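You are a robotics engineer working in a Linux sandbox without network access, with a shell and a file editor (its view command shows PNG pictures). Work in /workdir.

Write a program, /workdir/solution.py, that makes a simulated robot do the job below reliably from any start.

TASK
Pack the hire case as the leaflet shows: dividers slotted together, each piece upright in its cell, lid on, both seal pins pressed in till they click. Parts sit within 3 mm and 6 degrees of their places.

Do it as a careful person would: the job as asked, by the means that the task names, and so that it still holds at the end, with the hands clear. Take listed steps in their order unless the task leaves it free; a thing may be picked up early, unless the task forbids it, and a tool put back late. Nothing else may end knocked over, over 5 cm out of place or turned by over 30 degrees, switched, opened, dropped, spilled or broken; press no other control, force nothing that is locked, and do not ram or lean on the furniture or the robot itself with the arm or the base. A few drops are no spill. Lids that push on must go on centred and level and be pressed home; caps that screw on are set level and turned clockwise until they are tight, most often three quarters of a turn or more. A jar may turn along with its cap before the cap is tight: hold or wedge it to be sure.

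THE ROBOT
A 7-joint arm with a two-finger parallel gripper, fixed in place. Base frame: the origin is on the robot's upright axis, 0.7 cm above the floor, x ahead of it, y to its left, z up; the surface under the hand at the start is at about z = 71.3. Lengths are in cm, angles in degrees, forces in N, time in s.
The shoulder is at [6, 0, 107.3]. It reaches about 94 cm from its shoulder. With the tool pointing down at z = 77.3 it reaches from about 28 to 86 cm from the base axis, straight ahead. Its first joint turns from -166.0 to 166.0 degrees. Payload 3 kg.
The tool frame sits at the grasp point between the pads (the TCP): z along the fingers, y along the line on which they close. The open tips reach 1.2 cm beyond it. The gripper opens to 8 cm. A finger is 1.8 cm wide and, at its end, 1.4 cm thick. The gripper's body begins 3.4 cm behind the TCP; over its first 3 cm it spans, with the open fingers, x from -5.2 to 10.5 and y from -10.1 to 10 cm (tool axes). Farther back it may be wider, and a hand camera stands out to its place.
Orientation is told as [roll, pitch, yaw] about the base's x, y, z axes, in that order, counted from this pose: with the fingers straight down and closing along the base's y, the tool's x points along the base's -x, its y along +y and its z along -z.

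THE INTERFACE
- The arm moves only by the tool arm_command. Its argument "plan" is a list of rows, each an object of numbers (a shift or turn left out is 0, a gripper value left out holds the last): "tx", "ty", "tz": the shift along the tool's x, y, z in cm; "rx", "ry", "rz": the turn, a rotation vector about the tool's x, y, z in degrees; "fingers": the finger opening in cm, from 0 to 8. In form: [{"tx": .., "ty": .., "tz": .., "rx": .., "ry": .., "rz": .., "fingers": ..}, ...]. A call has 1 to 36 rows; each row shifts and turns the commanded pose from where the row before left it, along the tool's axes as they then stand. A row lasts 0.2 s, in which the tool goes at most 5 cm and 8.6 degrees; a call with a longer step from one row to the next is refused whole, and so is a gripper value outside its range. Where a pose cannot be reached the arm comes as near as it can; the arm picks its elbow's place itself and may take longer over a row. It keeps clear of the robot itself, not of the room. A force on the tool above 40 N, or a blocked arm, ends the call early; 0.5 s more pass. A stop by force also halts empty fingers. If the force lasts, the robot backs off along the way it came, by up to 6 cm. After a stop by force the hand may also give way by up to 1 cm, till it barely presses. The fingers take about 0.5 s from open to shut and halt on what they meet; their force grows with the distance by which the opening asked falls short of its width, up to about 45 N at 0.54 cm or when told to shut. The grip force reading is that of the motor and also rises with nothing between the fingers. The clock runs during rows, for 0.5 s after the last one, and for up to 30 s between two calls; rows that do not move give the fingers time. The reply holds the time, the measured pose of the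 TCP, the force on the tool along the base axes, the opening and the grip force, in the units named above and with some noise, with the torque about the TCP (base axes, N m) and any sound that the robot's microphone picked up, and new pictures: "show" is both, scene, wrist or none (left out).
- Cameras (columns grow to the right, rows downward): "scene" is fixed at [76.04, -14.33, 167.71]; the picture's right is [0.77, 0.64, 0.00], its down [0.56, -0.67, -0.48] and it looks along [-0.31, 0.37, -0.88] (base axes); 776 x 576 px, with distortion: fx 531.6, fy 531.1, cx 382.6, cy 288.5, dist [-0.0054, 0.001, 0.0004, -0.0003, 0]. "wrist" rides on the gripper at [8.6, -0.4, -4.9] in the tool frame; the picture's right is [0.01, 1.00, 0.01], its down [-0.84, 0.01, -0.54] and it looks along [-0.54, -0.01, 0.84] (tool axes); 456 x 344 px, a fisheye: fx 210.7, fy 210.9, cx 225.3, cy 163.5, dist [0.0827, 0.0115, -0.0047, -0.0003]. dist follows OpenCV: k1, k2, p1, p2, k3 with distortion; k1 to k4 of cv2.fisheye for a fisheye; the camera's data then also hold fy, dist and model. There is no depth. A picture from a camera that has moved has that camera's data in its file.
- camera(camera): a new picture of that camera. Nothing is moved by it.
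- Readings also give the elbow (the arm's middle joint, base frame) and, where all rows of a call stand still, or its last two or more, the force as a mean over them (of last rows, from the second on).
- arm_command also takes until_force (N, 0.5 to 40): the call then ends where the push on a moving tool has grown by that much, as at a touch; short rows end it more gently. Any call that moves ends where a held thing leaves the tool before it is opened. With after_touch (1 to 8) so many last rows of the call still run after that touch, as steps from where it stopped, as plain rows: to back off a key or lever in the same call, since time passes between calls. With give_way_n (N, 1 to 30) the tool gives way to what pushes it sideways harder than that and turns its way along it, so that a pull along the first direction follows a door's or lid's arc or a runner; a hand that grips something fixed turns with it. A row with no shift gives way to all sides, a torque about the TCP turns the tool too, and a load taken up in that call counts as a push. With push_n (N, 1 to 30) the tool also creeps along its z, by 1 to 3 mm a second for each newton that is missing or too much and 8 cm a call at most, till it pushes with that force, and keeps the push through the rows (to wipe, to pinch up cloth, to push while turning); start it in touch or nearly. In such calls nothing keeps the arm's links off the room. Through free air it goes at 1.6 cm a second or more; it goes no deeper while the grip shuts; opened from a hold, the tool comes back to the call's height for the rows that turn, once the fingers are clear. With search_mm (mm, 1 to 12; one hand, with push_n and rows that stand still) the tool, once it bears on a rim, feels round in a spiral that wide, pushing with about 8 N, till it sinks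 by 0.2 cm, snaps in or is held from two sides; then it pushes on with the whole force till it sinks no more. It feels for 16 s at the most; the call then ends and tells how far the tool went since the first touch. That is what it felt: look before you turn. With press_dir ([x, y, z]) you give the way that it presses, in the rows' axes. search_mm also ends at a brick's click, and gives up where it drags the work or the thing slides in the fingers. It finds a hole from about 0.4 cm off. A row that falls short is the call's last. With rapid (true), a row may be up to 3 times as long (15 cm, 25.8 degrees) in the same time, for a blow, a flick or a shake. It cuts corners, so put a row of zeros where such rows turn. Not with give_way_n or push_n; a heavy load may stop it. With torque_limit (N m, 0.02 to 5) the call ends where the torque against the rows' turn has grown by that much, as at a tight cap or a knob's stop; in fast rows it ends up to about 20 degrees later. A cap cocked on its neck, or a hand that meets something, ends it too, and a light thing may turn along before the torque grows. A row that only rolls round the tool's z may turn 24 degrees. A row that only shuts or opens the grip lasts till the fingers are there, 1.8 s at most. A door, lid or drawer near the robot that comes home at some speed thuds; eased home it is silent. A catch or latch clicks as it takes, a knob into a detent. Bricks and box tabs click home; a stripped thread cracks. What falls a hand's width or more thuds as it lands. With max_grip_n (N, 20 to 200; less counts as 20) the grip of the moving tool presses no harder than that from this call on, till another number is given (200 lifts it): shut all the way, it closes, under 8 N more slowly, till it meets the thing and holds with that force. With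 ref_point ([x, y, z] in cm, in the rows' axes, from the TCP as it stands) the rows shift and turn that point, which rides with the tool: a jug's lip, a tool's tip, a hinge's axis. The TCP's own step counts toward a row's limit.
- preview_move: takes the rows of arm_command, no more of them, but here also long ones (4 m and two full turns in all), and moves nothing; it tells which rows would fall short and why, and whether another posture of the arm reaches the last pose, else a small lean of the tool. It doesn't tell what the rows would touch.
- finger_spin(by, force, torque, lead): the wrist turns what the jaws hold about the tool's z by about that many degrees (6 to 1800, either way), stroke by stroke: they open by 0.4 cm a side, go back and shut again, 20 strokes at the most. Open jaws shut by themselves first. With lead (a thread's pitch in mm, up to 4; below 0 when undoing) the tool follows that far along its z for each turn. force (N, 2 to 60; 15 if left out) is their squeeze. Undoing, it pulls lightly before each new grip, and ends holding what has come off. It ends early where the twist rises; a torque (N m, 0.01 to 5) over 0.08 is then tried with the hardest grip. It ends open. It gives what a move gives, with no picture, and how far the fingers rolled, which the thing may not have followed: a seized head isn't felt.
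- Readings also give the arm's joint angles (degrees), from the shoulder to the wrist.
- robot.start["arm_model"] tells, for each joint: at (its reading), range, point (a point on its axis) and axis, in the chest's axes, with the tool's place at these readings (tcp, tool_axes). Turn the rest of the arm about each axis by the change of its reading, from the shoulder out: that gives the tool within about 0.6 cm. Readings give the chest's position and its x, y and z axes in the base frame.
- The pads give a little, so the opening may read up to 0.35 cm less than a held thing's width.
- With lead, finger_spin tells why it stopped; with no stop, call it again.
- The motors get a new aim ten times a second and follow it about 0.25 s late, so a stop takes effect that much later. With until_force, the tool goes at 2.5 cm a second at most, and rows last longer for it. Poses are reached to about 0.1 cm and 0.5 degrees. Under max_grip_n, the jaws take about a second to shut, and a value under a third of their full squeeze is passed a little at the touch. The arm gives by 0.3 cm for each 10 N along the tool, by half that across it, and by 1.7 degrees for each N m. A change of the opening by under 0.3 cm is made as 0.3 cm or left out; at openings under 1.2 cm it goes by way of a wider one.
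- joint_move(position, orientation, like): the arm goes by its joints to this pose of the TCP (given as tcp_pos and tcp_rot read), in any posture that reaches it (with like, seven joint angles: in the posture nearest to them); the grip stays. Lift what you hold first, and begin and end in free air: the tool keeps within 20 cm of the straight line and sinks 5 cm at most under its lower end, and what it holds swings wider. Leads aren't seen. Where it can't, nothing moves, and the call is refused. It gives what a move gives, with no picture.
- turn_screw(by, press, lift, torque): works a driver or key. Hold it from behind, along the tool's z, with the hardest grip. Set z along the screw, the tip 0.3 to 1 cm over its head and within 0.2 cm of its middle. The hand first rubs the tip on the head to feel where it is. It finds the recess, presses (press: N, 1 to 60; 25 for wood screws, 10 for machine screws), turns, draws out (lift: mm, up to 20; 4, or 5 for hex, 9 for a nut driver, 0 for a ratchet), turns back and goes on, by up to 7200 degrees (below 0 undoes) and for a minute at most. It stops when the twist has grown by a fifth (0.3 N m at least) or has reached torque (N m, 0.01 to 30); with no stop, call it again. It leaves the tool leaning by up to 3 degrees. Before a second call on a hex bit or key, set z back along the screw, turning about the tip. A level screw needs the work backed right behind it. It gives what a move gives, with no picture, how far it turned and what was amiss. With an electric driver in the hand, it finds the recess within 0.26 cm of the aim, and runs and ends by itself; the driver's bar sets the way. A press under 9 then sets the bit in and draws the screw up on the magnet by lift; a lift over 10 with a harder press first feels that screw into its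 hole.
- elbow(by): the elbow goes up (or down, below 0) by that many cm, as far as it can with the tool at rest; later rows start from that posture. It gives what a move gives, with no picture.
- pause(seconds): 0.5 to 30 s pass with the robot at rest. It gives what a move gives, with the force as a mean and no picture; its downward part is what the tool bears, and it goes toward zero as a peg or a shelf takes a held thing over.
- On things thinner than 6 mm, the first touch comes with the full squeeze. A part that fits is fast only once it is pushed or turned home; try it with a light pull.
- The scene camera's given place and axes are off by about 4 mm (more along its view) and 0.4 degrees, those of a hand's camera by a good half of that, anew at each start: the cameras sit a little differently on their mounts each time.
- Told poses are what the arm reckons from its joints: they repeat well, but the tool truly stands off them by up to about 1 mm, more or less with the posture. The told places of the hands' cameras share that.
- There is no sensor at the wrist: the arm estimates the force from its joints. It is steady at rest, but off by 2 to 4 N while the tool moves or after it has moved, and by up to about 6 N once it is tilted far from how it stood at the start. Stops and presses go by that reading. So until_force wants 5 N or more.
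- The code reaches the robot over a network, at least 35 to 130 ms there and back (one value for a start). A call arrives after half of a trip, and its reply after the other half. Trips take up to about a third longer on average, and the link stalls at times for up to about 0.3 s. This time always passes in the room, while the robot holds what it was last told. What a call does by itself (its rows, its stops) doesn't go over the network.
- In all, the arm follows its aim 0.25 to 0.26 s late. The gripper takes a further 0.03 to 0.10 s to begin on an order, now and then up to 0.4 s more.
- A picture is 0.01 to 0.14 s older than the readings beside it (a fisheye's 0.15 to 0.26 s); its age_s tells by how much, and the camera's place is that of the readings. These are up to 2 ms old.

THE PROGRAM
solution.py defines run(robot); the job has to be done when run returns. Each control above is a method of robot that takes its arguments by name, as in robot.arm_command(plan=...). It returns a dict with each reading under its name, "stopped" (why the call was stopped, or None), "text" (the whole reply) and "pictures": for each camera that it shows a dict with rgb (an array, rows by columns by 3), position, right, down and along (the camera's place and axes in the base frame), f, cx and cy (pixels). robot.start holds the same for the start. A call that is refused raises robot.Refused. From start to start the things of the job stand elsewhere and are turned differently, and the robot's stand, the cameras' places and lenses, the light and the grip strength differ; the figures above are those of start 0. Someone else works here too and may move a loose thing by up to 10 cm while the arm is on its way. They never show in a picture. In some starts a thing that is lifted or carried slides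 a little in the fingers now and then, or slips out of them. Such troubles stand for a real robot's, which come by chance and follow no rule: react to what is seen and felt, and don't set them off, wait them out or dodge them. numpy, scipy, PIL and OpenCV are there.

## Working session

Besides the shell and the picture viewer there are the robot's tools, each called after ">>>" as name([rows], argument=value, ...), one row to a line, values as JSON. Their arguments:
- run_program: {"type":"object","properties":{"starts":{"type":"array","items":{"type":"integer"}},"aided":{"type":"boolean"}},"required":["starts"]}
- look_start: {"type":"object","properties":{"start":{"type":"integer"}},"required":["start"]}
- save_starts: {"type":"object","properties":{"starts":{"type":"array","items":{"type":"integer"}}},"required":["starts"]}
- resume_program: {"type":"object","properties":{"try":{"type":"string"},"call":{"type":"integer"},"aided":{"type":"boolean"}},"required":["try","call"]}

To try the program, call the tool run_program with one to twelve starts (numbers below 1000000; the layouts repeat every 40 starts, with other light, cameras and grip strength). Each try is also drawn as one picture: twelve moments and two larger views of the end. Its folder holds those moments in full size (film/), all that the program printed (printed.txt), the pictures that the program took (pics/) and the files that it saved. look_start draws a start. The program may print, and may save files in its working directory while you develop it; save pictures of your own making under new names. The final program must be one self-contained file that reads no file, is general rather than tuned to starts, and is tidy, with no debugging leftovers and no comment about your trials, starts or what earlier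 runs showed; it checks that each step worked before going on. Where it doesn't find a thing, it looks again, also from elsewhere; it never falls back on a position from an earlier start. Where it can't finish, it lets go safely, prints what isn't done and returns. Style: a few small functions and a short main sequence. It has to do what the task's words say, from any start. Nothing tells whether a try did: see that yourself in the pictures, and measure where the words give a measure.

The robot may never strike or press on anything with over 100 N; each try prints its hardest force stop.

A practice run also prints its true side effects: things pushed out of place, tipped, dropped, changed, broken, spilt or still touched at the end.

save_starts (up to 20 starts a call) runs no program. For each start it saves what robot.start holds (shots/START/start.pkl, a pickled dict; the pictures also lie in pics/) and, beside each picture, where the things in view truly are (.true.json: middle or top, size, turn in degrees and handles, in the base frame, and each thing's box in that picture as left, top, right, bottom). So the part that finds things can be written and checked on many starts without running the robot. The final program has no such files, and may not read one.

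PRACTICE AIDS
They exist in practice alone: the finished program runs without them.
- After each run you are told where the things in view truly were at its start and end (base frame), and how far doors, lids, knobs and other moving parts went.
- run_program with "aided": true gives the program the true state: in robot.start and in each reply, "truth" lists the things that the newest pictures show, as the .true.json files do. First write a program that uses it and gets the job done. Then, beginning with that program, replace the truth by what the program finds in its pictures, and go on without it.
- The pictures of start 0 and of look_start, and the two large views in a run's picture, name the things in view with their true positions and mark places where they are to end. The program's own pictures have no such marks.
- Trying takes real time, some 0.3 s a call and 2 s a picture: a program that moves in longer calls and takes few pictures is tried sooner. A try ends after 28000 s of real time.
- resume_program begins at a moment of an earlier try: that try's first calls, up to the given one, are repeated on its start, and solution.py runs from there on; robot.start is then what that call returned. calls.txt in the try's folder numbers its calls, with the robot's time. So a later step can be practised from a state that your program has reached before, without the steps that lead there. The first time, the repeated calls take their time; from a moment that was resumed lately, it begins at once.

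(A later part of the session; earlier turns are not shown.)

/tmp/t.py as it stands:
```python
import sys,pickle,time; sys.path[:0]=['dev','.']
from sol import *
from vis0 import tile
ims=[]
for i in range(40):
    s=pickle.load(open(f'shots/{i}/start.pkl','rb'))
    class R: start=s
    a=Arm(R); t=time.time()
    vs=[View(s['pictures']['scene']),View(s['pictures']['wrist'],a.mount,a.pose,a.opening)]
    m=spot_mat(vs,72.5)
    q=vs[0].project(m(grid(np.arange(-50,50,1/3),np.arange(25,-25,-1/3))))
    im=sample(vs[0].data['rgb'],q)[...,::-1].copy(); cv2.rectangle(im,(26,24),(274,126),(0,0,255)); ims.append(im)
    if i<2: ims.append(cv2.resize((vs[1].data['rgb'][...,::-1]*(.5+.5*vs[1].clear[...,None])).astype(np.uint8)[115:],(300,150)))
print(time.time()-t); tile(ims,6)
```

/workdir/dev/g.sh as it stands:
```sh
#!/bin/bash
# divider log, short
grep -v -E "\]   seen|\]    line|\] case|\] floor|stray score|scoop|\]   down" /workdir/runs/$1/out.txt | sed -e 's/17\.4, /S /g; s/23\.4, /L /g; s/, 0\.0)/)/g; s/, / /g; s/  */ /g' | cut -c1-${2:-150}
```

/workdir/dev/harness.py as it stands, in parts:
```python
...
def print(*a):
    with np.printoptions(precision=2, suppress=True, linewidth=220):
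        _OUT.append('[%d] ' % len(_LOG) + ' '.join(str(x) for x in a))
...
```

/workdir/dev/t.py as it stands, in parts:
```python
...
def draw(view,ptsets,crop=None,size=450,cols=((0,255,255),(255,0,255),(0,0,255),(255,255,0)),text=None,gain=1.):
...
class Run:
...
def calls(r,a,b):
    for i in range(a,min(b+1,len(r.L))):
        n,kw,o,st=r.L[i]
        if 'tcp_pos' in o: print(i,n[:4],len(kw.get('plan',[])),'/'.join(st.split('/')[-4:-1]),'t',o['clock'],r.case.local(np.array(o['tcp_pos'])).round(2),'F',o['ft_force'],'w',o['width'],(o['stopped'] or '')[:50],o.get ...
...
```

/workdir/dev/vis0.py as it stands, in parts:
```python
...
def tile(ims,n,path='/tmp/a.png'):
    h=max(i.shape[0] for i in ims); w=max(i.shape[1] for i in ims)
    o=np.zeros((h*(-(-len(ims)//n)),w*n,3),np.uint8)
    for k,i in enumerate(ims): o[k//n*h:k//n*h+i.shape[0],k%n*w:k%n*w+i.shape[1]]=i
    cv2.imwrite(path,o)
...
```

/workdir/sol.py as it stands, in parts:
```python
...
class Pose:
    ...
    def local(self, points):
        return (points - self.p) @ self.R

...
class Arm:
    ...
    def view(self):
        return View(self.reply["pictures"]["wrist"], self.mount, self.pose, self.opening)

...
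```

```bash
cd /workdir && cat dev/t.py dev/td.py dev/sub.py
```

```text
import sys; sys.path.insert(0,'/workdir'); sys.path.insert(0,'/workdir/dev')
import pickle, glob, time, json
from sol import *
import sol
from vis0 import tile
np.set_printoptions(precision=3,suppress=True,linewidth=200)
def tool_of(o): return Pose(np.array(o['tcp_pos'],float),Rotation.from_euler('xyz',o['tcp_rot'],degrees=True).as_matrix()@DOWN)
def wv(o,mount): return View(o['pictures']['wrist'],mount,tool_of(o),o['width'])
def draw(view,ptsets,crop=None,size=450,cols=((0,255,255),(255,0,255),(0,0,255),(255,255,0)),text=None,gain=1.):
    im=np.clip(view.data['rgb'][...,::-1]*float(gain),0,255).astype(np.uint8); qs=[view.project(np.reshape(p,(-1,3))) for p in ptsets]
    if crop is None: k=size/im.shape[1]; o=np.zeros(2); sh=(size,int(im.shape[0]*k))
    else:
        q=view.project(np.reshape(crop,(-1,3))) if crop is not True else np.vstack(qs)
        q=np.clip(q,0,[im.shape[1],im.shape[0]])
        lo,hi=q.min(0)-8,q.max(0)+8; w=(hi-lo).max(); o=(lo+hi)/2-w/2; k=size/w; sh=(size,size)
    out=cv2.warpAffine(im,np.array([[k,0,-k*o[0]],[0,k,-k*o[1]]]),sh,flags=cv2.INTER_CUBIC if k>=1 else cv2.INTER_LINEAR)
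    for i,q in enumerate(qs):
        for x,y in (q-o)*k:
            if -9<x<3000 and -9<y<3000: cv2.circle(out,(int(round(x)),int(round(y))),1 if k>1.4 else 0,cols[i%len(cols)],-1)
    if text is not None: cv2.putText(out,str(text),(4,18),0,.6,(0,255,255),2)
    return out
def ray(view,px):
    r=least_squares(lambda d:view.project(view.camera(np.r_[d,1.]))-px,[0,0.]).x
    return view.camera.p,unit(view.camera.R@np.r_[r,1.])
def hit(view,px,z):
    c,d=ray(view,np.array(px,float)); return c+d*(z-c[2])/d[2]
def start0():
    L=pickle.load(open('/workdir/runs/004_start0/log.pkl','rb'))[1:]+pickle.load(open('/workdir/runs/005_start0/log.pkl','rb'))[1:15]
    m=np.array([-0.069,-0.048,-0.259,-0.032,0.177,-0.19])
    h0,h1=np.array([34.16,42.076,71.92]),np.array([54.065,22.,71.92])
    return [wv(o,m) for o in L],Pose((h0+h1)/2,turn(heading(h1-h0)*Z))
def fitdims(vs,pose,d,fn,free=(0,1,2,5),spans=(5,3,2,2,2)):
    """fn(d)-> list of ('sil'|'line', points, contrast, n)"""
    d=np.array(d,float); free=list(free)
    for span in spans:
        M=[]
        for v in vs:
            for k,(kind,S,con,n) in enumerate(fn(d)):
                idx=np.arange(len(S))
                if kind=='sil': idx=cv2.convexHull(np.float32(v.project(pose(S))),None,True,False)[:,0]; idx=np.r_[idx,idx[0]]
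                Wt=np.eye(len(S))[idx]
                way=np.r_[0,np.cumsum(norm(np.diff(S[idx],axis=0)))]; at=(np.arange(n)[:,None]+[.5,.52])*way[-1]/n
                W=np.stack([np.interp(at,way,c) for c in Wt.T],-1); E=W@S
                ok=v.shows(v.project(pose(E[:,0])))
                q,nn,st=find_edges(v,pose(E),con,span); ok&=st>.04
                M.append((v,k,W[ok,0],q[ok],nn[ok]))
        def ap(x):
            st=np.zeros(6); st[free]=x[:len(free)]; return pose.nudged(st),d+x[len(free):]
        def res(x):
            P,dd=ap(x); S=fn(dd)
            return np.concatenate([((v.project(P(W@S[k][1]))-q)*n).sum(1) for v,k,W,q,n in M]+[x*.3])
        r=least_squares(res,np.zeros(len(free)+len(d)),loss='cauchy',f_scale=.2*span); pose,d=ap(r.x)
    return pose,d,np.median(abs(r.fun)),[[pose(W@fn(d)[k][1]) for v2,k,W,q,n in M if v2 is v] for v in vs]
import os
class Run:
        s.path=path=glob.glob('/workdir/runs/'+path)[0]; s.L=pickle.load(open(path+'/log.pkl','rb')); s.mount=np.zeros(6); s.k=int(path.split('start')[-1].split('_')[0])
        s.files={}
        for cam in ('wrist','scene'):
            fs=sorted(glob.glob(path+'/pics/*_%s.png'%cam),key=lambda f:int(f.split('/')[-1].split('_')[0]))
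            idx=[i for i,l in enumerate(s.L) if cam in l[2]['pictures']]
            s.files[cam]=dict(zip(idx,fs[len(fs)-len(idx):]))
        s.idx=list(s.files['wrist']); s.cache={}
        s.truth=s.L[0][2].get('truth')
        if os.path.exists(path+'/cal.pkl'):
            p,R,s.scale,m=pickle.load(open(path+'/cal.pkl','rb')); s.case=Pose(p,R); s.mount[:]=m
    def view(s,i,cam='wrist'):
        if (i,cam) not in s.cache:
            o=s.L[i][2]; o['pictures'][cam]['rgb']=cv2.imread(s.files[cam][i])[...,::-1].copy()
            s.cache[i,cam]=wv(o,s.mount) if cam=='wrist' else View(o['pictures'][cam])
        return s.cache[i,cam]
    @property
    def V(s): return [s.view(i) for i in s.idx]
    def things(s):
        T=[]
        for l in s.L:
            for t in l[2].get('truth') or []:
                if not any(u['name']==t['name'] and norm(np.subtract(u['centre'],t['centre']))<1 for u in T): T.append(t)
        return T
def ortho(views,frame,ur,vr,z,ppc=8):
    P=frame(grid(np.arange(*ur,1/ppc),np.arange(vr[1],vr[0],-1/ppc),z)); best=np.zeros(P.shape[:2]); out=np.zeros(P.shape,np.uint8)
    for v in views:
        q=v.project(P); w=v.shows(q)*(unit(v.camera.p-P)[...,2]); m=w>best; best[m]=w[m]; out[m]=sample(v.data['rgb'],q)[m][:,::-1]
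    return out
def moves(r,th=.25):
    """prints changes of true things over the calls"""
    last={}
    for i,l in enumerate(r.L):
        o=l[2]
        if o.get('heard'): print(i,'heard',o['heard'],l[3][-40:])
        if o.get('stopped') and 'as much as' not in o['stopped']: print(i,'STOP',o['stopped'],l[3][-60:])
def calls(r,a,b):
    for i in range(a,min(b+1,len(r.L))):
        n,kw,o,st=r.L[i]
        if 'tcp_pos' in o: print(i,n[:4],len(kw.get('plan',[])),'/'.join(st.split('/')[-4:-1]),'t',o['clock'],r.case.local(np.array(o['tcp_pos'])).round(2),'F',o['ft_force'],'w',o['width'],(o['stopped'] or '')[:50],o.get('heard') or '','P' if o['pictures'] else '')
def fk(r,angles):
    m=r.L[0][2]['arm_model']; ch=np.array(r.L[0][2]['chest position']); T=Pose(np.zeros(3)); pts=[];axs=[]
    for p,a,at,q in zip(m['point'],m['axis'],m['at'],angles):
        p=np.array(p); R=turn(np.array(a)*(q-at)); pts.append(T(p)+ch); axs.append(T.R@a); T=T@Pose(p-R@p,R)
    return np.array(pts+[T(m['tcp'])+ch]),np.array(axs)
def mark(r,word):
    import re
    m=re.search(r'\[(\d+)\] '+word,open(r.path+'/out.txt').read()); return int(m.group(1)) if m else None
def runs(g): return [Run(p[len('/workdir/runs/'):]) for p in sorted(glob.glob('/workdir/runs/'+g),key=lambda p:(p.split('/')[-1][:3],int(p.split('start')[-1].split('_')[0])))]
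exec(open('/workdir/dev/t.py').read())
import re
def surveys(r):
    out=[]
    for i in r.idx:
        if 'survey_store' in r.L[i][3]:
            if out and i-out[-1][-1]<=3 and all('survey_store' in r.L[j][3] for j in range(out[-1][-1],i)) and len(out[-1])<7: out[-1].append(i)
            else: out.append([i])
    return [o for o in out if len(o) in (4,7)]
def mat_of(r):
    m=re.search(r'mat \[(.*?)\]',open(r.path+'/out.txt').read()); return r.case@Pose(np.array(m.group(1).split(),float))
def sub(p,a,b,n=1):
    p='/workdir/src/'+p if '/' not in p else p
    s=open(p).read(); assert a in s,(p,a); open(p,'w').write(s.replace(a,b,n))
def cut(p,a,b,new):
    """replaces from a up to (not including) b; b None = the end"""
    p='/workdir/src/'+p; s=open(p).read(); i=s.index(a); j=len(s) if b is None else s.index(b,i+1); open(p,'w').write(s[:i]+new+s[j:])
```

```bash
cd /workdir && dev/g.sh 027_start7 | sed -n '/^\[356/,$p' | grep -v -E "\] cups|\] pin|examined" | head -40; cat > /tmp/a.py <<'E'
exec(open('/workdir/dev/td.py').read())
r=Run('027_start2')
calls(r,245,280)
for i in range(245,280):
    T=[t for t in (r.L[i][2].get('truth') or []) if 'divider' in t['name'] and r.case.local(np.array(t['centre']))[0]<-15]
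    if T: print(i,[(t['name'],r.case.local(np.array(t['centre'])).round(2),t.get('tilt')) for t in T])
E
python3 /tmp/a.py
```

```text
[356] unwound [27.5 -22.3 10.4 142.2 4.3 59.8 -3.4]
[364] fallen 17.4 [-39.32 -21.24 0.08] 105 True
[364] store [-30.71 3.32 -0.06] [(S -39.3 -21.2 0.1)] 0
[365] plan True [-7.28 1.88 1.84] 3.83 1.4 -0.6
[397] store [-30.67 3.25 -0.15] [] 0
[397] TROUBLE no such divider is to be seen
[415] store [-30.61 3.23 -0.13] [] 0
[415] TROUBLE no such divider is to be seen
[433] store [-30.62 3.24 -0.13] [] 0
[433] TROUBLE no such divider is to be seen
[451] store [-30.63 3.3 -0.14] [] 0
[451] TROUBLE no such divider is to be seen
[469] store [-30.6 3.27 -0.13] [] 0
[469] TROUBLE no such divider is to be seen
[472] Stopped because no such divider is to be seen. Not done: dividers pieces lid seal pins.
cpu 93 calls 476 pics 253
245 arm_ 5 scoop/go/follow t 682.6 [-30.09 -12.37  11.99] F [-0.1, 1.3, 0.5] w 5.17   
246 arm_ 15 lower/feel/follow t 686.2 [-30.04 -12.31   4.8 ] F [0.6, 0.8, 0.4] w 5.17   
247 arm_ 7 lower/feel/follow t 688.2 [-29.99 -12.31   2.77] F [-0.2, 1.0, -0.3] w 5.17   
248 arm_ 5 sink/feel/follow t 689.8 [-30.02 -12.29   1.91] F [-0.4, 1.6, 0.2] w 5.17   
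249 arm_ 3 raise_divider/scoop/grip t 691.2 [-30.02 -12.29   1.92] F [-0.5, 1.6, 0.3] w 3.8   
250 arm_ 1 scoop/shift/follow t 692.0 [-30.03 -12.53   1.92] F [-0.3, 1.1, 0.5] w 3.8   
251 arm_ 3 raise_divider/scoop/grip t 693.3 [-30.03 -12.52   1.92] F [-0.3, 1.1, 0.5] w 3.72   
252 arm_ 8 raise_divider/close_on/grip t 695.5 [-30.03 -12.52   1.92] F [-0.4, 1.1, 0.6] w 3.7   
254 arm_ 7 lift/feel/follow t 697.5 [-29.94 -12.56   4.86] F [-0.3, 1.0, -1.0] w 3.7   
255 arm_ 11 let_go/go/follow t 700.3 [-33.22   3.9   12.06] F [0.0, 0.9, -0.7] w 3.7   
256 arm_ 5 lower/feel/follow t 701.9 [-33.36   3.89   9.88] F [-0.1, -0.2, 0.2] w 3.7   
257 arm_ 7 lower/feel/follow t 703.9 [-33.22   3.91   7.88] F [0.8, 1.1, 0.5] w 3.7   
258 arm_ 14 sink/feel/follow t 707.0 [-33.19   3.94   6.52] F [0.2, 0.0, 1.6] w 3.7 stopped in row 13: the force on the tool changed b  
259 arm_ 4 let_go/release/grip t 708.6 [-33.19   3.94   6.51] F [0.1, 0.5, 0.7] w 5.4   
260 arm_ 5 release/shift/follow t 710.2 [-33.14   3.86   9.5 ] F [-0.5, 0.7, 0.2] w 5.4   
261 arm_ 3 let_go/go/follow t 711.4 [-33.09   3.84  15.02] F [-1.2, 1.8, -1.3] w 5.4   
262 arm_ 2 tip_off_handle/go/follow t 712.4 [-32.99   3.88  10.29] F [1.1, 0.5, -0.2] w 6.49   
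263 arm_ 7 lower/feel/follow t 714.3 [-33.02   3.87   7.3 ] F [-0.3, -0.2, -0.7] w 6.49   
264 arm_ 7 lower/feel/follow t 716.3 [-32.99   3.93   5.25] F [-0.5, 0.9, -0.9] w 6.49   
265 arm_ 6 sink/feel/follow t 717.7 [-32.99   3.94   5.06] F [0.7, 1.2, 0.5] w 6.49 stopped in row 4: the force on the tool changed by  
266 arm_ 2 tip_off_handle/shift/follow t 718.7 [-32.92   3.87   5.72] F [-0.6, 0.9, -1.7] w 6.49   
267 arm_ 7 raise_divider/tip_off_handle/grip t 720.8 [-32.94   3.88   5.74] F [-0.6, 1.1, -1.8] w 3.99   
268 arm_ 8 tip_off_handle/shift/follow t 723.0 [-33.13   2.84   5.8 ] F [-0.2, 1.1, -0.5] w 3.99   
269 arm_ 22 tip_off_handle/shift/follow t 728.0 [-32.92   4.73   6.1 ] F [-7.0, -3.4, 8.3] w 4.09   
270 arm_ 9 tip_off_handle/shift/follow t 730.4 [-32.94   4.19   5.78] F [-0.2, 1.0, 0.6] w 3.99   
271 arm_ 8 tip_off_handle/shift/follow t 732.6 [-32.91   4.13  10.74] F [0.9, 1.6, -0.8] w 3.99   
272 arm_ 19 look_at/look_from/follow t 737.0 [-30.54   8.2   19.57] F [-0.8, 2.8, -0.6] w 7.98   P
273 arm_ 8 look_at/look_from/follow t 739.1 [-30.52  -6.54  14.66] F [-0.6, 2.5, -0.3] w 7.98   P
274 arm_ 6 look_at/look_from/follow t 740.9 [-30.42 -14.54  14.66] F [-0.4, 1.9, 0.2] w 7.98   P
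275 arm_ 6 look_at/look_from/follow t 742.7 [-30.45 -21.52  14.65] F [0.1, 1.3, 0.5] w 7.98   P
276 arm_ 33 look_at/look_from/follow t 750.6 [-33.47  -2.47  13.73] F [-1.2, 1.2, 0.6] w 7.98   P
277 arm_ 19 look_at/look_from/follow t 755.0 [-24.85   1.11  16.25] F [0.0, 1.1, 0.1] w 7.98   P
278 arm_ 26 look_at/look_from/follow t 760.8 [-41.69   2.34  16.21] F [0.0, 0.5, 0.3] w 7.98   P
280 arm_ 23 scoop/go/follow t 767.0 [-37.25   1.93  11.99] F [0.0, 1.8, -0.6] w 5.19   
245 [('short divider', array([-29.85, -12.36,   1.4 ]), 90)]
246 [('short divider', array([-29.85, -12.36,   1.4 ]), 90)]
247 [('short divider', array([-29.85, -12.36,   1.4 ]), 90)]
248 [('short divider', array([-29.85, -12.36,   1.4 ]), 90)]
249 [('short divider', array([-29.85, -12.36,   1.5 ]), 90)]
250 [('short divider', array([-29.9 , -12.58,   1.5 ]), 90)]
251 [('short divider', array([-29.9 , -12.58,   1.5 ]), 90)]
252 [('short divider', array([-29.9 , -12.58,   1.4 ]), 90)]
253 [('short divider', array([-29.9 , -12.58,   1.4 ]), 90)]
254 [('short divider', array([-29.82, -12.64,   4.4 ]), 90)]
255 [('short divider', array([-33.05,   3.89,  11.6 ]), 89)]
256 [('short divider', array([-33.2 ,   3.88,   9.4 ]), 89)]
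257 [('short divider', array([-33.05,   3.89,   7.4 ]), 89)]
258 [('short divider', array([-33.05,   3.89,   6.  ]), 90)]
259 [('short divider', array([-33.05,   3.89,   6.  ]), 90)]
260 [('short divider', array([-33.05,   3.89,   6.  ]), 90)]
261 [('short divider', array([-33.05,   3.89,   6.  ]), 90)]
262 [('short divider', array([-33.05,   3.89,   6.  ]), 90)]
263 [('short divider', array([-33.05,   3.89,   6.  ]), 90)]
264 [('short divider', array([-33.05,   3.89,   6.  ]), 90)]
265 [('short divider', array([-33.05,   3.89,   6.  ]), 90)]
266 [('short divider', array([-33.05,   3.89,   6.  ]), 90)]
267 [('short divider', array([-33.05,   3.89,   6.  ]), 90)]
268 [('short divider', array([-33.29,   1.74,   5.  ]), 55)]
269 [('short divider', array([-33.13,   3.18,   5.5 ]), 32)]
270 [('short divider', array([-33.12,   3.04,   5.4 ]), 37)]
271 [('short divider', array([-33.33,   1.39,   3.9 ]), 90)]
272 [('short divider', array([-33.33,   1.39,   3.9 ]), 90)]
273 [('short divider', array([-33.33,   1.39,   3.9 ]), 90)]
274 [('short divider', array([-33.33,   1.39,   3.9 ]), 90)]
275 [('short divider', array([-33.33,   1.39,   3.9 ]), 90)]
276 [('short divider', array([-33.33,   1.39,   3.9 ]), 90)]
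277 [('short divider', array([-33.33,   1.39,   3.9 ]), 90)]
278 [('short divider', array([-33.33,   1.39,   3.9 ]), 90)]
279 [('short divider', array([-33.33,   1.39,   3.9 ]), 90)]
```

```bash
cd /workdir && cat > /tmp/a.py <<'E'
exec(open('/workdir/dev/td.py').read())
def tr(r,i):
    T=[t for t in (r.L[i][2].get('truth') or []) if 'divider' in t['name'] and r.case.local(np.array(t['centre']))[0]<-15]
    print(i,[(t['name'][:5],r.case.local(np.array(t['centre'])).round(2),t.get('tilt')) for t in T])
r=Run('027_start1')
for i in (95,131,160,163,197): tr(r,i)
ims=[draw(r.view(i),[],size=600,text=i) for i in (162,163)]
r=Run('027_start7')
for i in (386,387,388,389,390,391,392,397): tr(r,i)
calls(r,380,393)
ims+=[draw(r.view(i),[],size=600,text=i) for i in (394,395)]
calls(r,279,287);calls(r,296,303);calls(r,312,318);calls(r,328,336)
for i in (278,285,295,311,334): tr(r,i)
r=Run('027_start2')
for i in (522,523,524,525,526,527,532): tr(r,i)
ims+=[draw(r.view(i),[],size=600,text=i) for i in (534,535)]
tile(ims,2)
E
python3 /tmp/a.py;  dev/g.sh 027_start2 | sed -n '/^\[535/,$p' | grep -v -E "\] cups|\] pin|examined" | head -20
```

```text
95 [('short', array([-28.38, -18.83,   1.9 ]), 0), ('short', array([-29.32, -16.34,   1.9 ]), 0), ('short', array([-29.34, -13.86,   1.9 ]), 0)]
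131 [('short', array([-28.26, -17.28,   2.8 ]), 41), ('short', array([-29.39, -16.27,   1.9 ]), 4), ('short', array([-29.34, -13.86,   1.9 ]), 0)]
160 [('short', array([-28.26, -17.28,   2.8 ]), 42), ('short', array([-29.39, -16.27,   1.9 ]), 4)]
163 [('short', array([-28.26, -17.28,   2.8 ]), 42), ('short', array([-29.39, -16.27,   1.9 ]), 4)]
197 [('short', array([-28.26, -17.28,   2.8 ]), 42), ('short', array([-29.39, -16.27,   1.9 ]), 4)]
[535] divider 17.4 grasp [0. 0. 3.21] 1.6 relook [ 0.16 -0.08 0. ] 0.51
[549] caught [ 0.26 -0.03 3.39]
[567] caught [ 0.25 -0.05 3.39]
[577] TROUBLE the divider doesn't go in
[603] store [-32.45 7.02 -0.12] [] 0
[603] TROUBLE no such divider is to be seen
[626] store [-32.44 7.04 -0.12] [] 0
[626] TROUBLE no such divider is to be seen
[651] store [-32.45 6.99 -0.11] [] 0
[651] TROUBLE no such divider is to be seen
[654] Stopped because no such divider is to be seen. Not done: dividers pieces lid seal pins.
cpu 87 calls 658 pics 278Traceback (most recent call last):
  File "/tmp/a.py", line 7, in <module>
    ims=[draw(r.view(i),[],size=600,text=i) for i in (162,163)]
              ~~~~~~^^^
  File "<string>", line 69, in view
KeyError: 163
```

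View /tmp/a.png

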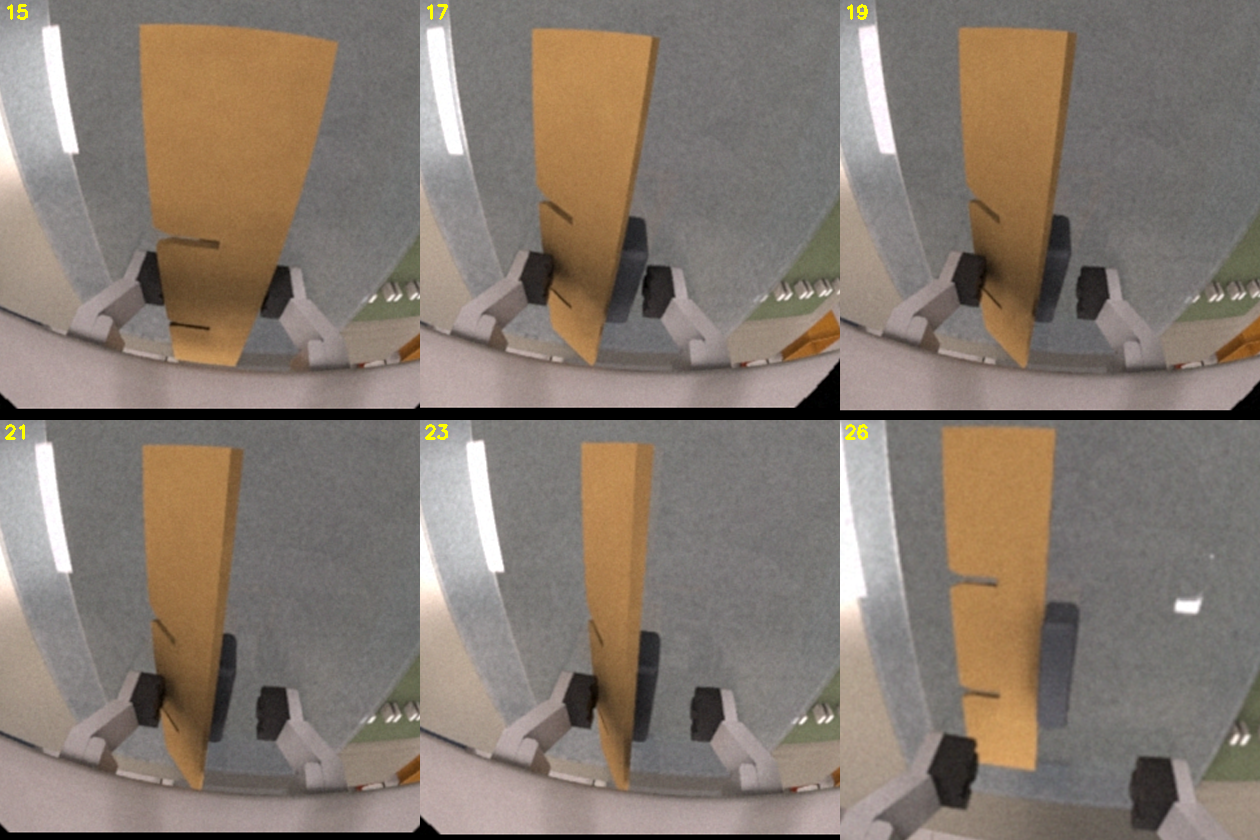

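```bash
cd /workdir && cat >> dev/td.py <<'E'
def tr(r,i,name='divider',ulim=-15):
    T=[t for t in (r.L[i][2].get('truth') or []) if name in t['name'] and r.case.local(np.array(t['centre']))[0]<ulim]
    print(i,[(t['name'][:5],r.case.local(np.array(t['centre'])).round(2).tolist(),t.get('tilt')) for t in T])
E
cat > /tmp/a.py <<'E'
exec(open('/workdir/dev/td.py').read())
r=Run('027_start1')
ims=[draw(r.view(i),[],size=500,text=i) for i in (161,162)]
r=Run('027_start7')
for i in (386,387,388,389,390,391,392,396): tr(r,i)
calls(r,386,393)
ims+=[draw(r.view(i),[],size=500,text=i) for i in (393,394)]
calls(r,279,285);calls(r,296,300);calls(r,312,316);calls(r,328,335)
for i in (277,285,294,310,334): tr(r,i)
r=Run('027_start2')
for i in (522,523,524,525,526,527,531): tr(r,i)
ims+=[draw(r.view(i),[],size=500,text=i) for i in (533,534)]
tile(ims,3)
E
python3 /tmp/a.py
```

```text
386 [('short', [-30.66, 3.32, 6.14], 90)]
387 [('short', [-30.66, 3.32, 6.14], 90)]
388 [('short', [-30.66, 3.32, 6.14], 90)]
389 [('short', [-30.73, 5.51, 5.24], 52)]
390 [('short', [-30.72, 4.17, 5.94], 0)]
391 [('short', [-30.72, 4.17, 5.84], 0)]
392 [('short', [-30.72, 4.17, 5.84], 0)]
396 [('short', [-30.72, 4.17, 5.84], 0)]
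386 arm_ 6 sink/feel/follow t 1020.7 [-30.91   3.27   5.12] F [0.5, -1.0, 0.3] w 6.47 stopped in row 5: the force on the tool changed by  
387 arm_ 2 tip_off_handle/shift/follow t 1021.7 [-30.89   3.28   5.85] F [0.8, 0.0, -3.3] w 6.47   
388 arm_ 7 raise_divider/tip_off_handle/grip t 1023.9 [-30.89   3.28   5.85] F [0.8, 0.1, -3.3] w 4.07   
389 arm_ 8 tip_off_handle/shift/follow t 1026.0 [-30.89   4.43   5.84] F [-0.6, -4.6, 7.0] w 4.07   
390 arm_ 22 tip_off_handle/shift/follow t 1031.0 [-30.89   2.24   5.9 ] F [2.0, 1.2, -3.2] w 4.11   
391 arm_ 8 tip_off_handle/shift/follow t 1033.2 [-30.91   3.04   5.87] F [0.3, -1.9, -1.8] w 4.07   
392 arm_ 8 tip_off_handle/shift/follow t 1035.4 [-30.9    2.99  10.8 ] F [0.6, 0.2, -1.1] w 4.07   
393 arm_ 20 look_at/look_from/follow t 1039.9 [-30.66   7.46  19.13] F [1.4, -1.3, -1.7] w 7.99   P
280 arm_ 17 shove_divider/go/follow t 750.8 [-20.36 -21.21   9.98] F [2.0, -0.5, 1.1] w 0.0   
281 arm_ 14 lower/feel/follow t 754.2 [-20.31 -21.19   3.55] F [0.5, -0.8, -0.4] w 0.0   
282 arm_ 7 lower/feel/follow t 756.2 [-20.27 -21.2    1.5 ] F [0.3, -1.1, 0.2] w 0.0   
283 arm_ 2 sink/feel/follow t 757.1 [-20.29 -21.21   1.24] F [1.2, -1.0, 0.5] w 0.0   
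284 arm_ 19 shove_divider/feel/follow t 758.2 [-20.43 -21.22   1.24] F [0.2, -1.0, -1.3] w 0.0 stopped in row 3: the force on the tool changed by  
285 arm_ 3 shove_divider/shift/follow t 759.4 [-19.73 -21.27   1.23] F [-1.5, 1.6, 1.6] w 0.0   
297 arm_ 17 shove_divider/go/follow t 792.9 [-20.3  -22.26   9.98] F [0.4, 0.8, 0.1] w 0.0   
298 arm_ 15 lower/feel/follow t 796.5 [-20.36 -22.28   2.89] F [1.2, 0.2, 1.2] w 0.0   
299 arm_ 7 lower/feel/follow t 798.6 [-20.3  -22.23   1.45] F [0.2, -0.6, -0.7] w 0.0 stopped in row 7: the force on the tool changed by  
300 arm_ 8 shove_divider/shift/follow t 800.7 [-20.31 -22.31   6.4 ] F [0.8, 0.2, -2.9] w 0.0   
313 arm_ 17 shove_divider/go/follow t 837.6 [-20.3  -23.19  10.01] F [0.3, -0.5, 0.7] w 0.0   
314 arm_ 15 lower/feel/follow t 841.2 [-20.3  -23.21   2.91] F [-0.8, -1.5, 0.7] w 0.0   
315 arm_ 7 lower/feel/follow t 842.9 [-20.34 -23.09   1.95] F [-0.5, -0.1, -1.9] w 0.0 stopped in row 6: the force on the tool changed by  
316 arm_ 8 shove_divider/shift/follow t 845.1 [-20.29 -23.26   6.84] F [0.7, -0.5, -2.2] w 0.0   
329 arm_ 17 shove_divider/go/follow t 883.8 [-20.32 -21.2   10.03] F [0.4, 0.8, 0.0] w 0.0   
330 arm_ 14 lower/feel/follow t 887.2 [-20.26 -21.23   3.59] F [-0.5, 0.3, -0.7] w 0.0   
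331 arm_ 7 lower/feel/follow t 889.1 [-20.3  -21.2    1.52] F [0.1, 1.0, -1.4] w 0.0   
332 arm_ 2 sink/feel/follow t 890.1 [-20.33 -21.23   1.23] F [0.0, 0.3, -0.6] w 0.0   
333 arm_ 19 shove_divider/feel/follow t 894.2 [-24.78 -21.22   1.23] F [-0.1, 0.1, -1.5] w 0.0 stopped in row 18: the force on the tool changed b  
334 arm_ 3 shove_divider/shift/follow t 895.4 [-24.01 -21.25   1.24] F [-1.6, -0.4, -2.2] w 0.0   
335 arm_ 8 shove_divider/shift/follow t 897.5 [-23.94 -21.26   6.18] F [0.3, 1.1, -3.1] w 0.0   
277 [('short', [-31.87, -21.76, 0.54], 122)]
285 [('short', [-31.87, -21.76, 0.54], 122)]
294 [('short', [-31.87, -21.76, 0.54], 122)]
310 [('short', [-31.87, -21.76, 0.54], 122)]
334 [('short', [-35.21, -22.68, -0.06], 100)]
522 [('short', [-32.76, 7.04, 6.0], 90)]
523 [('short', [-32.76, 7.04, 6.0], 90)]
524 [('short', [-33.08, 4.96, 5.0], 54)]
525 [('short', [-32.77, 6.26, 5.7], 0)]
526 [('short', [-32.77, 6.26, 5.7], 0)]
527 [('short', [-32.77, 6.26, 5.7], 0)]
531 [('short', [-32.77, 6.26, 5.7], 0)]
```

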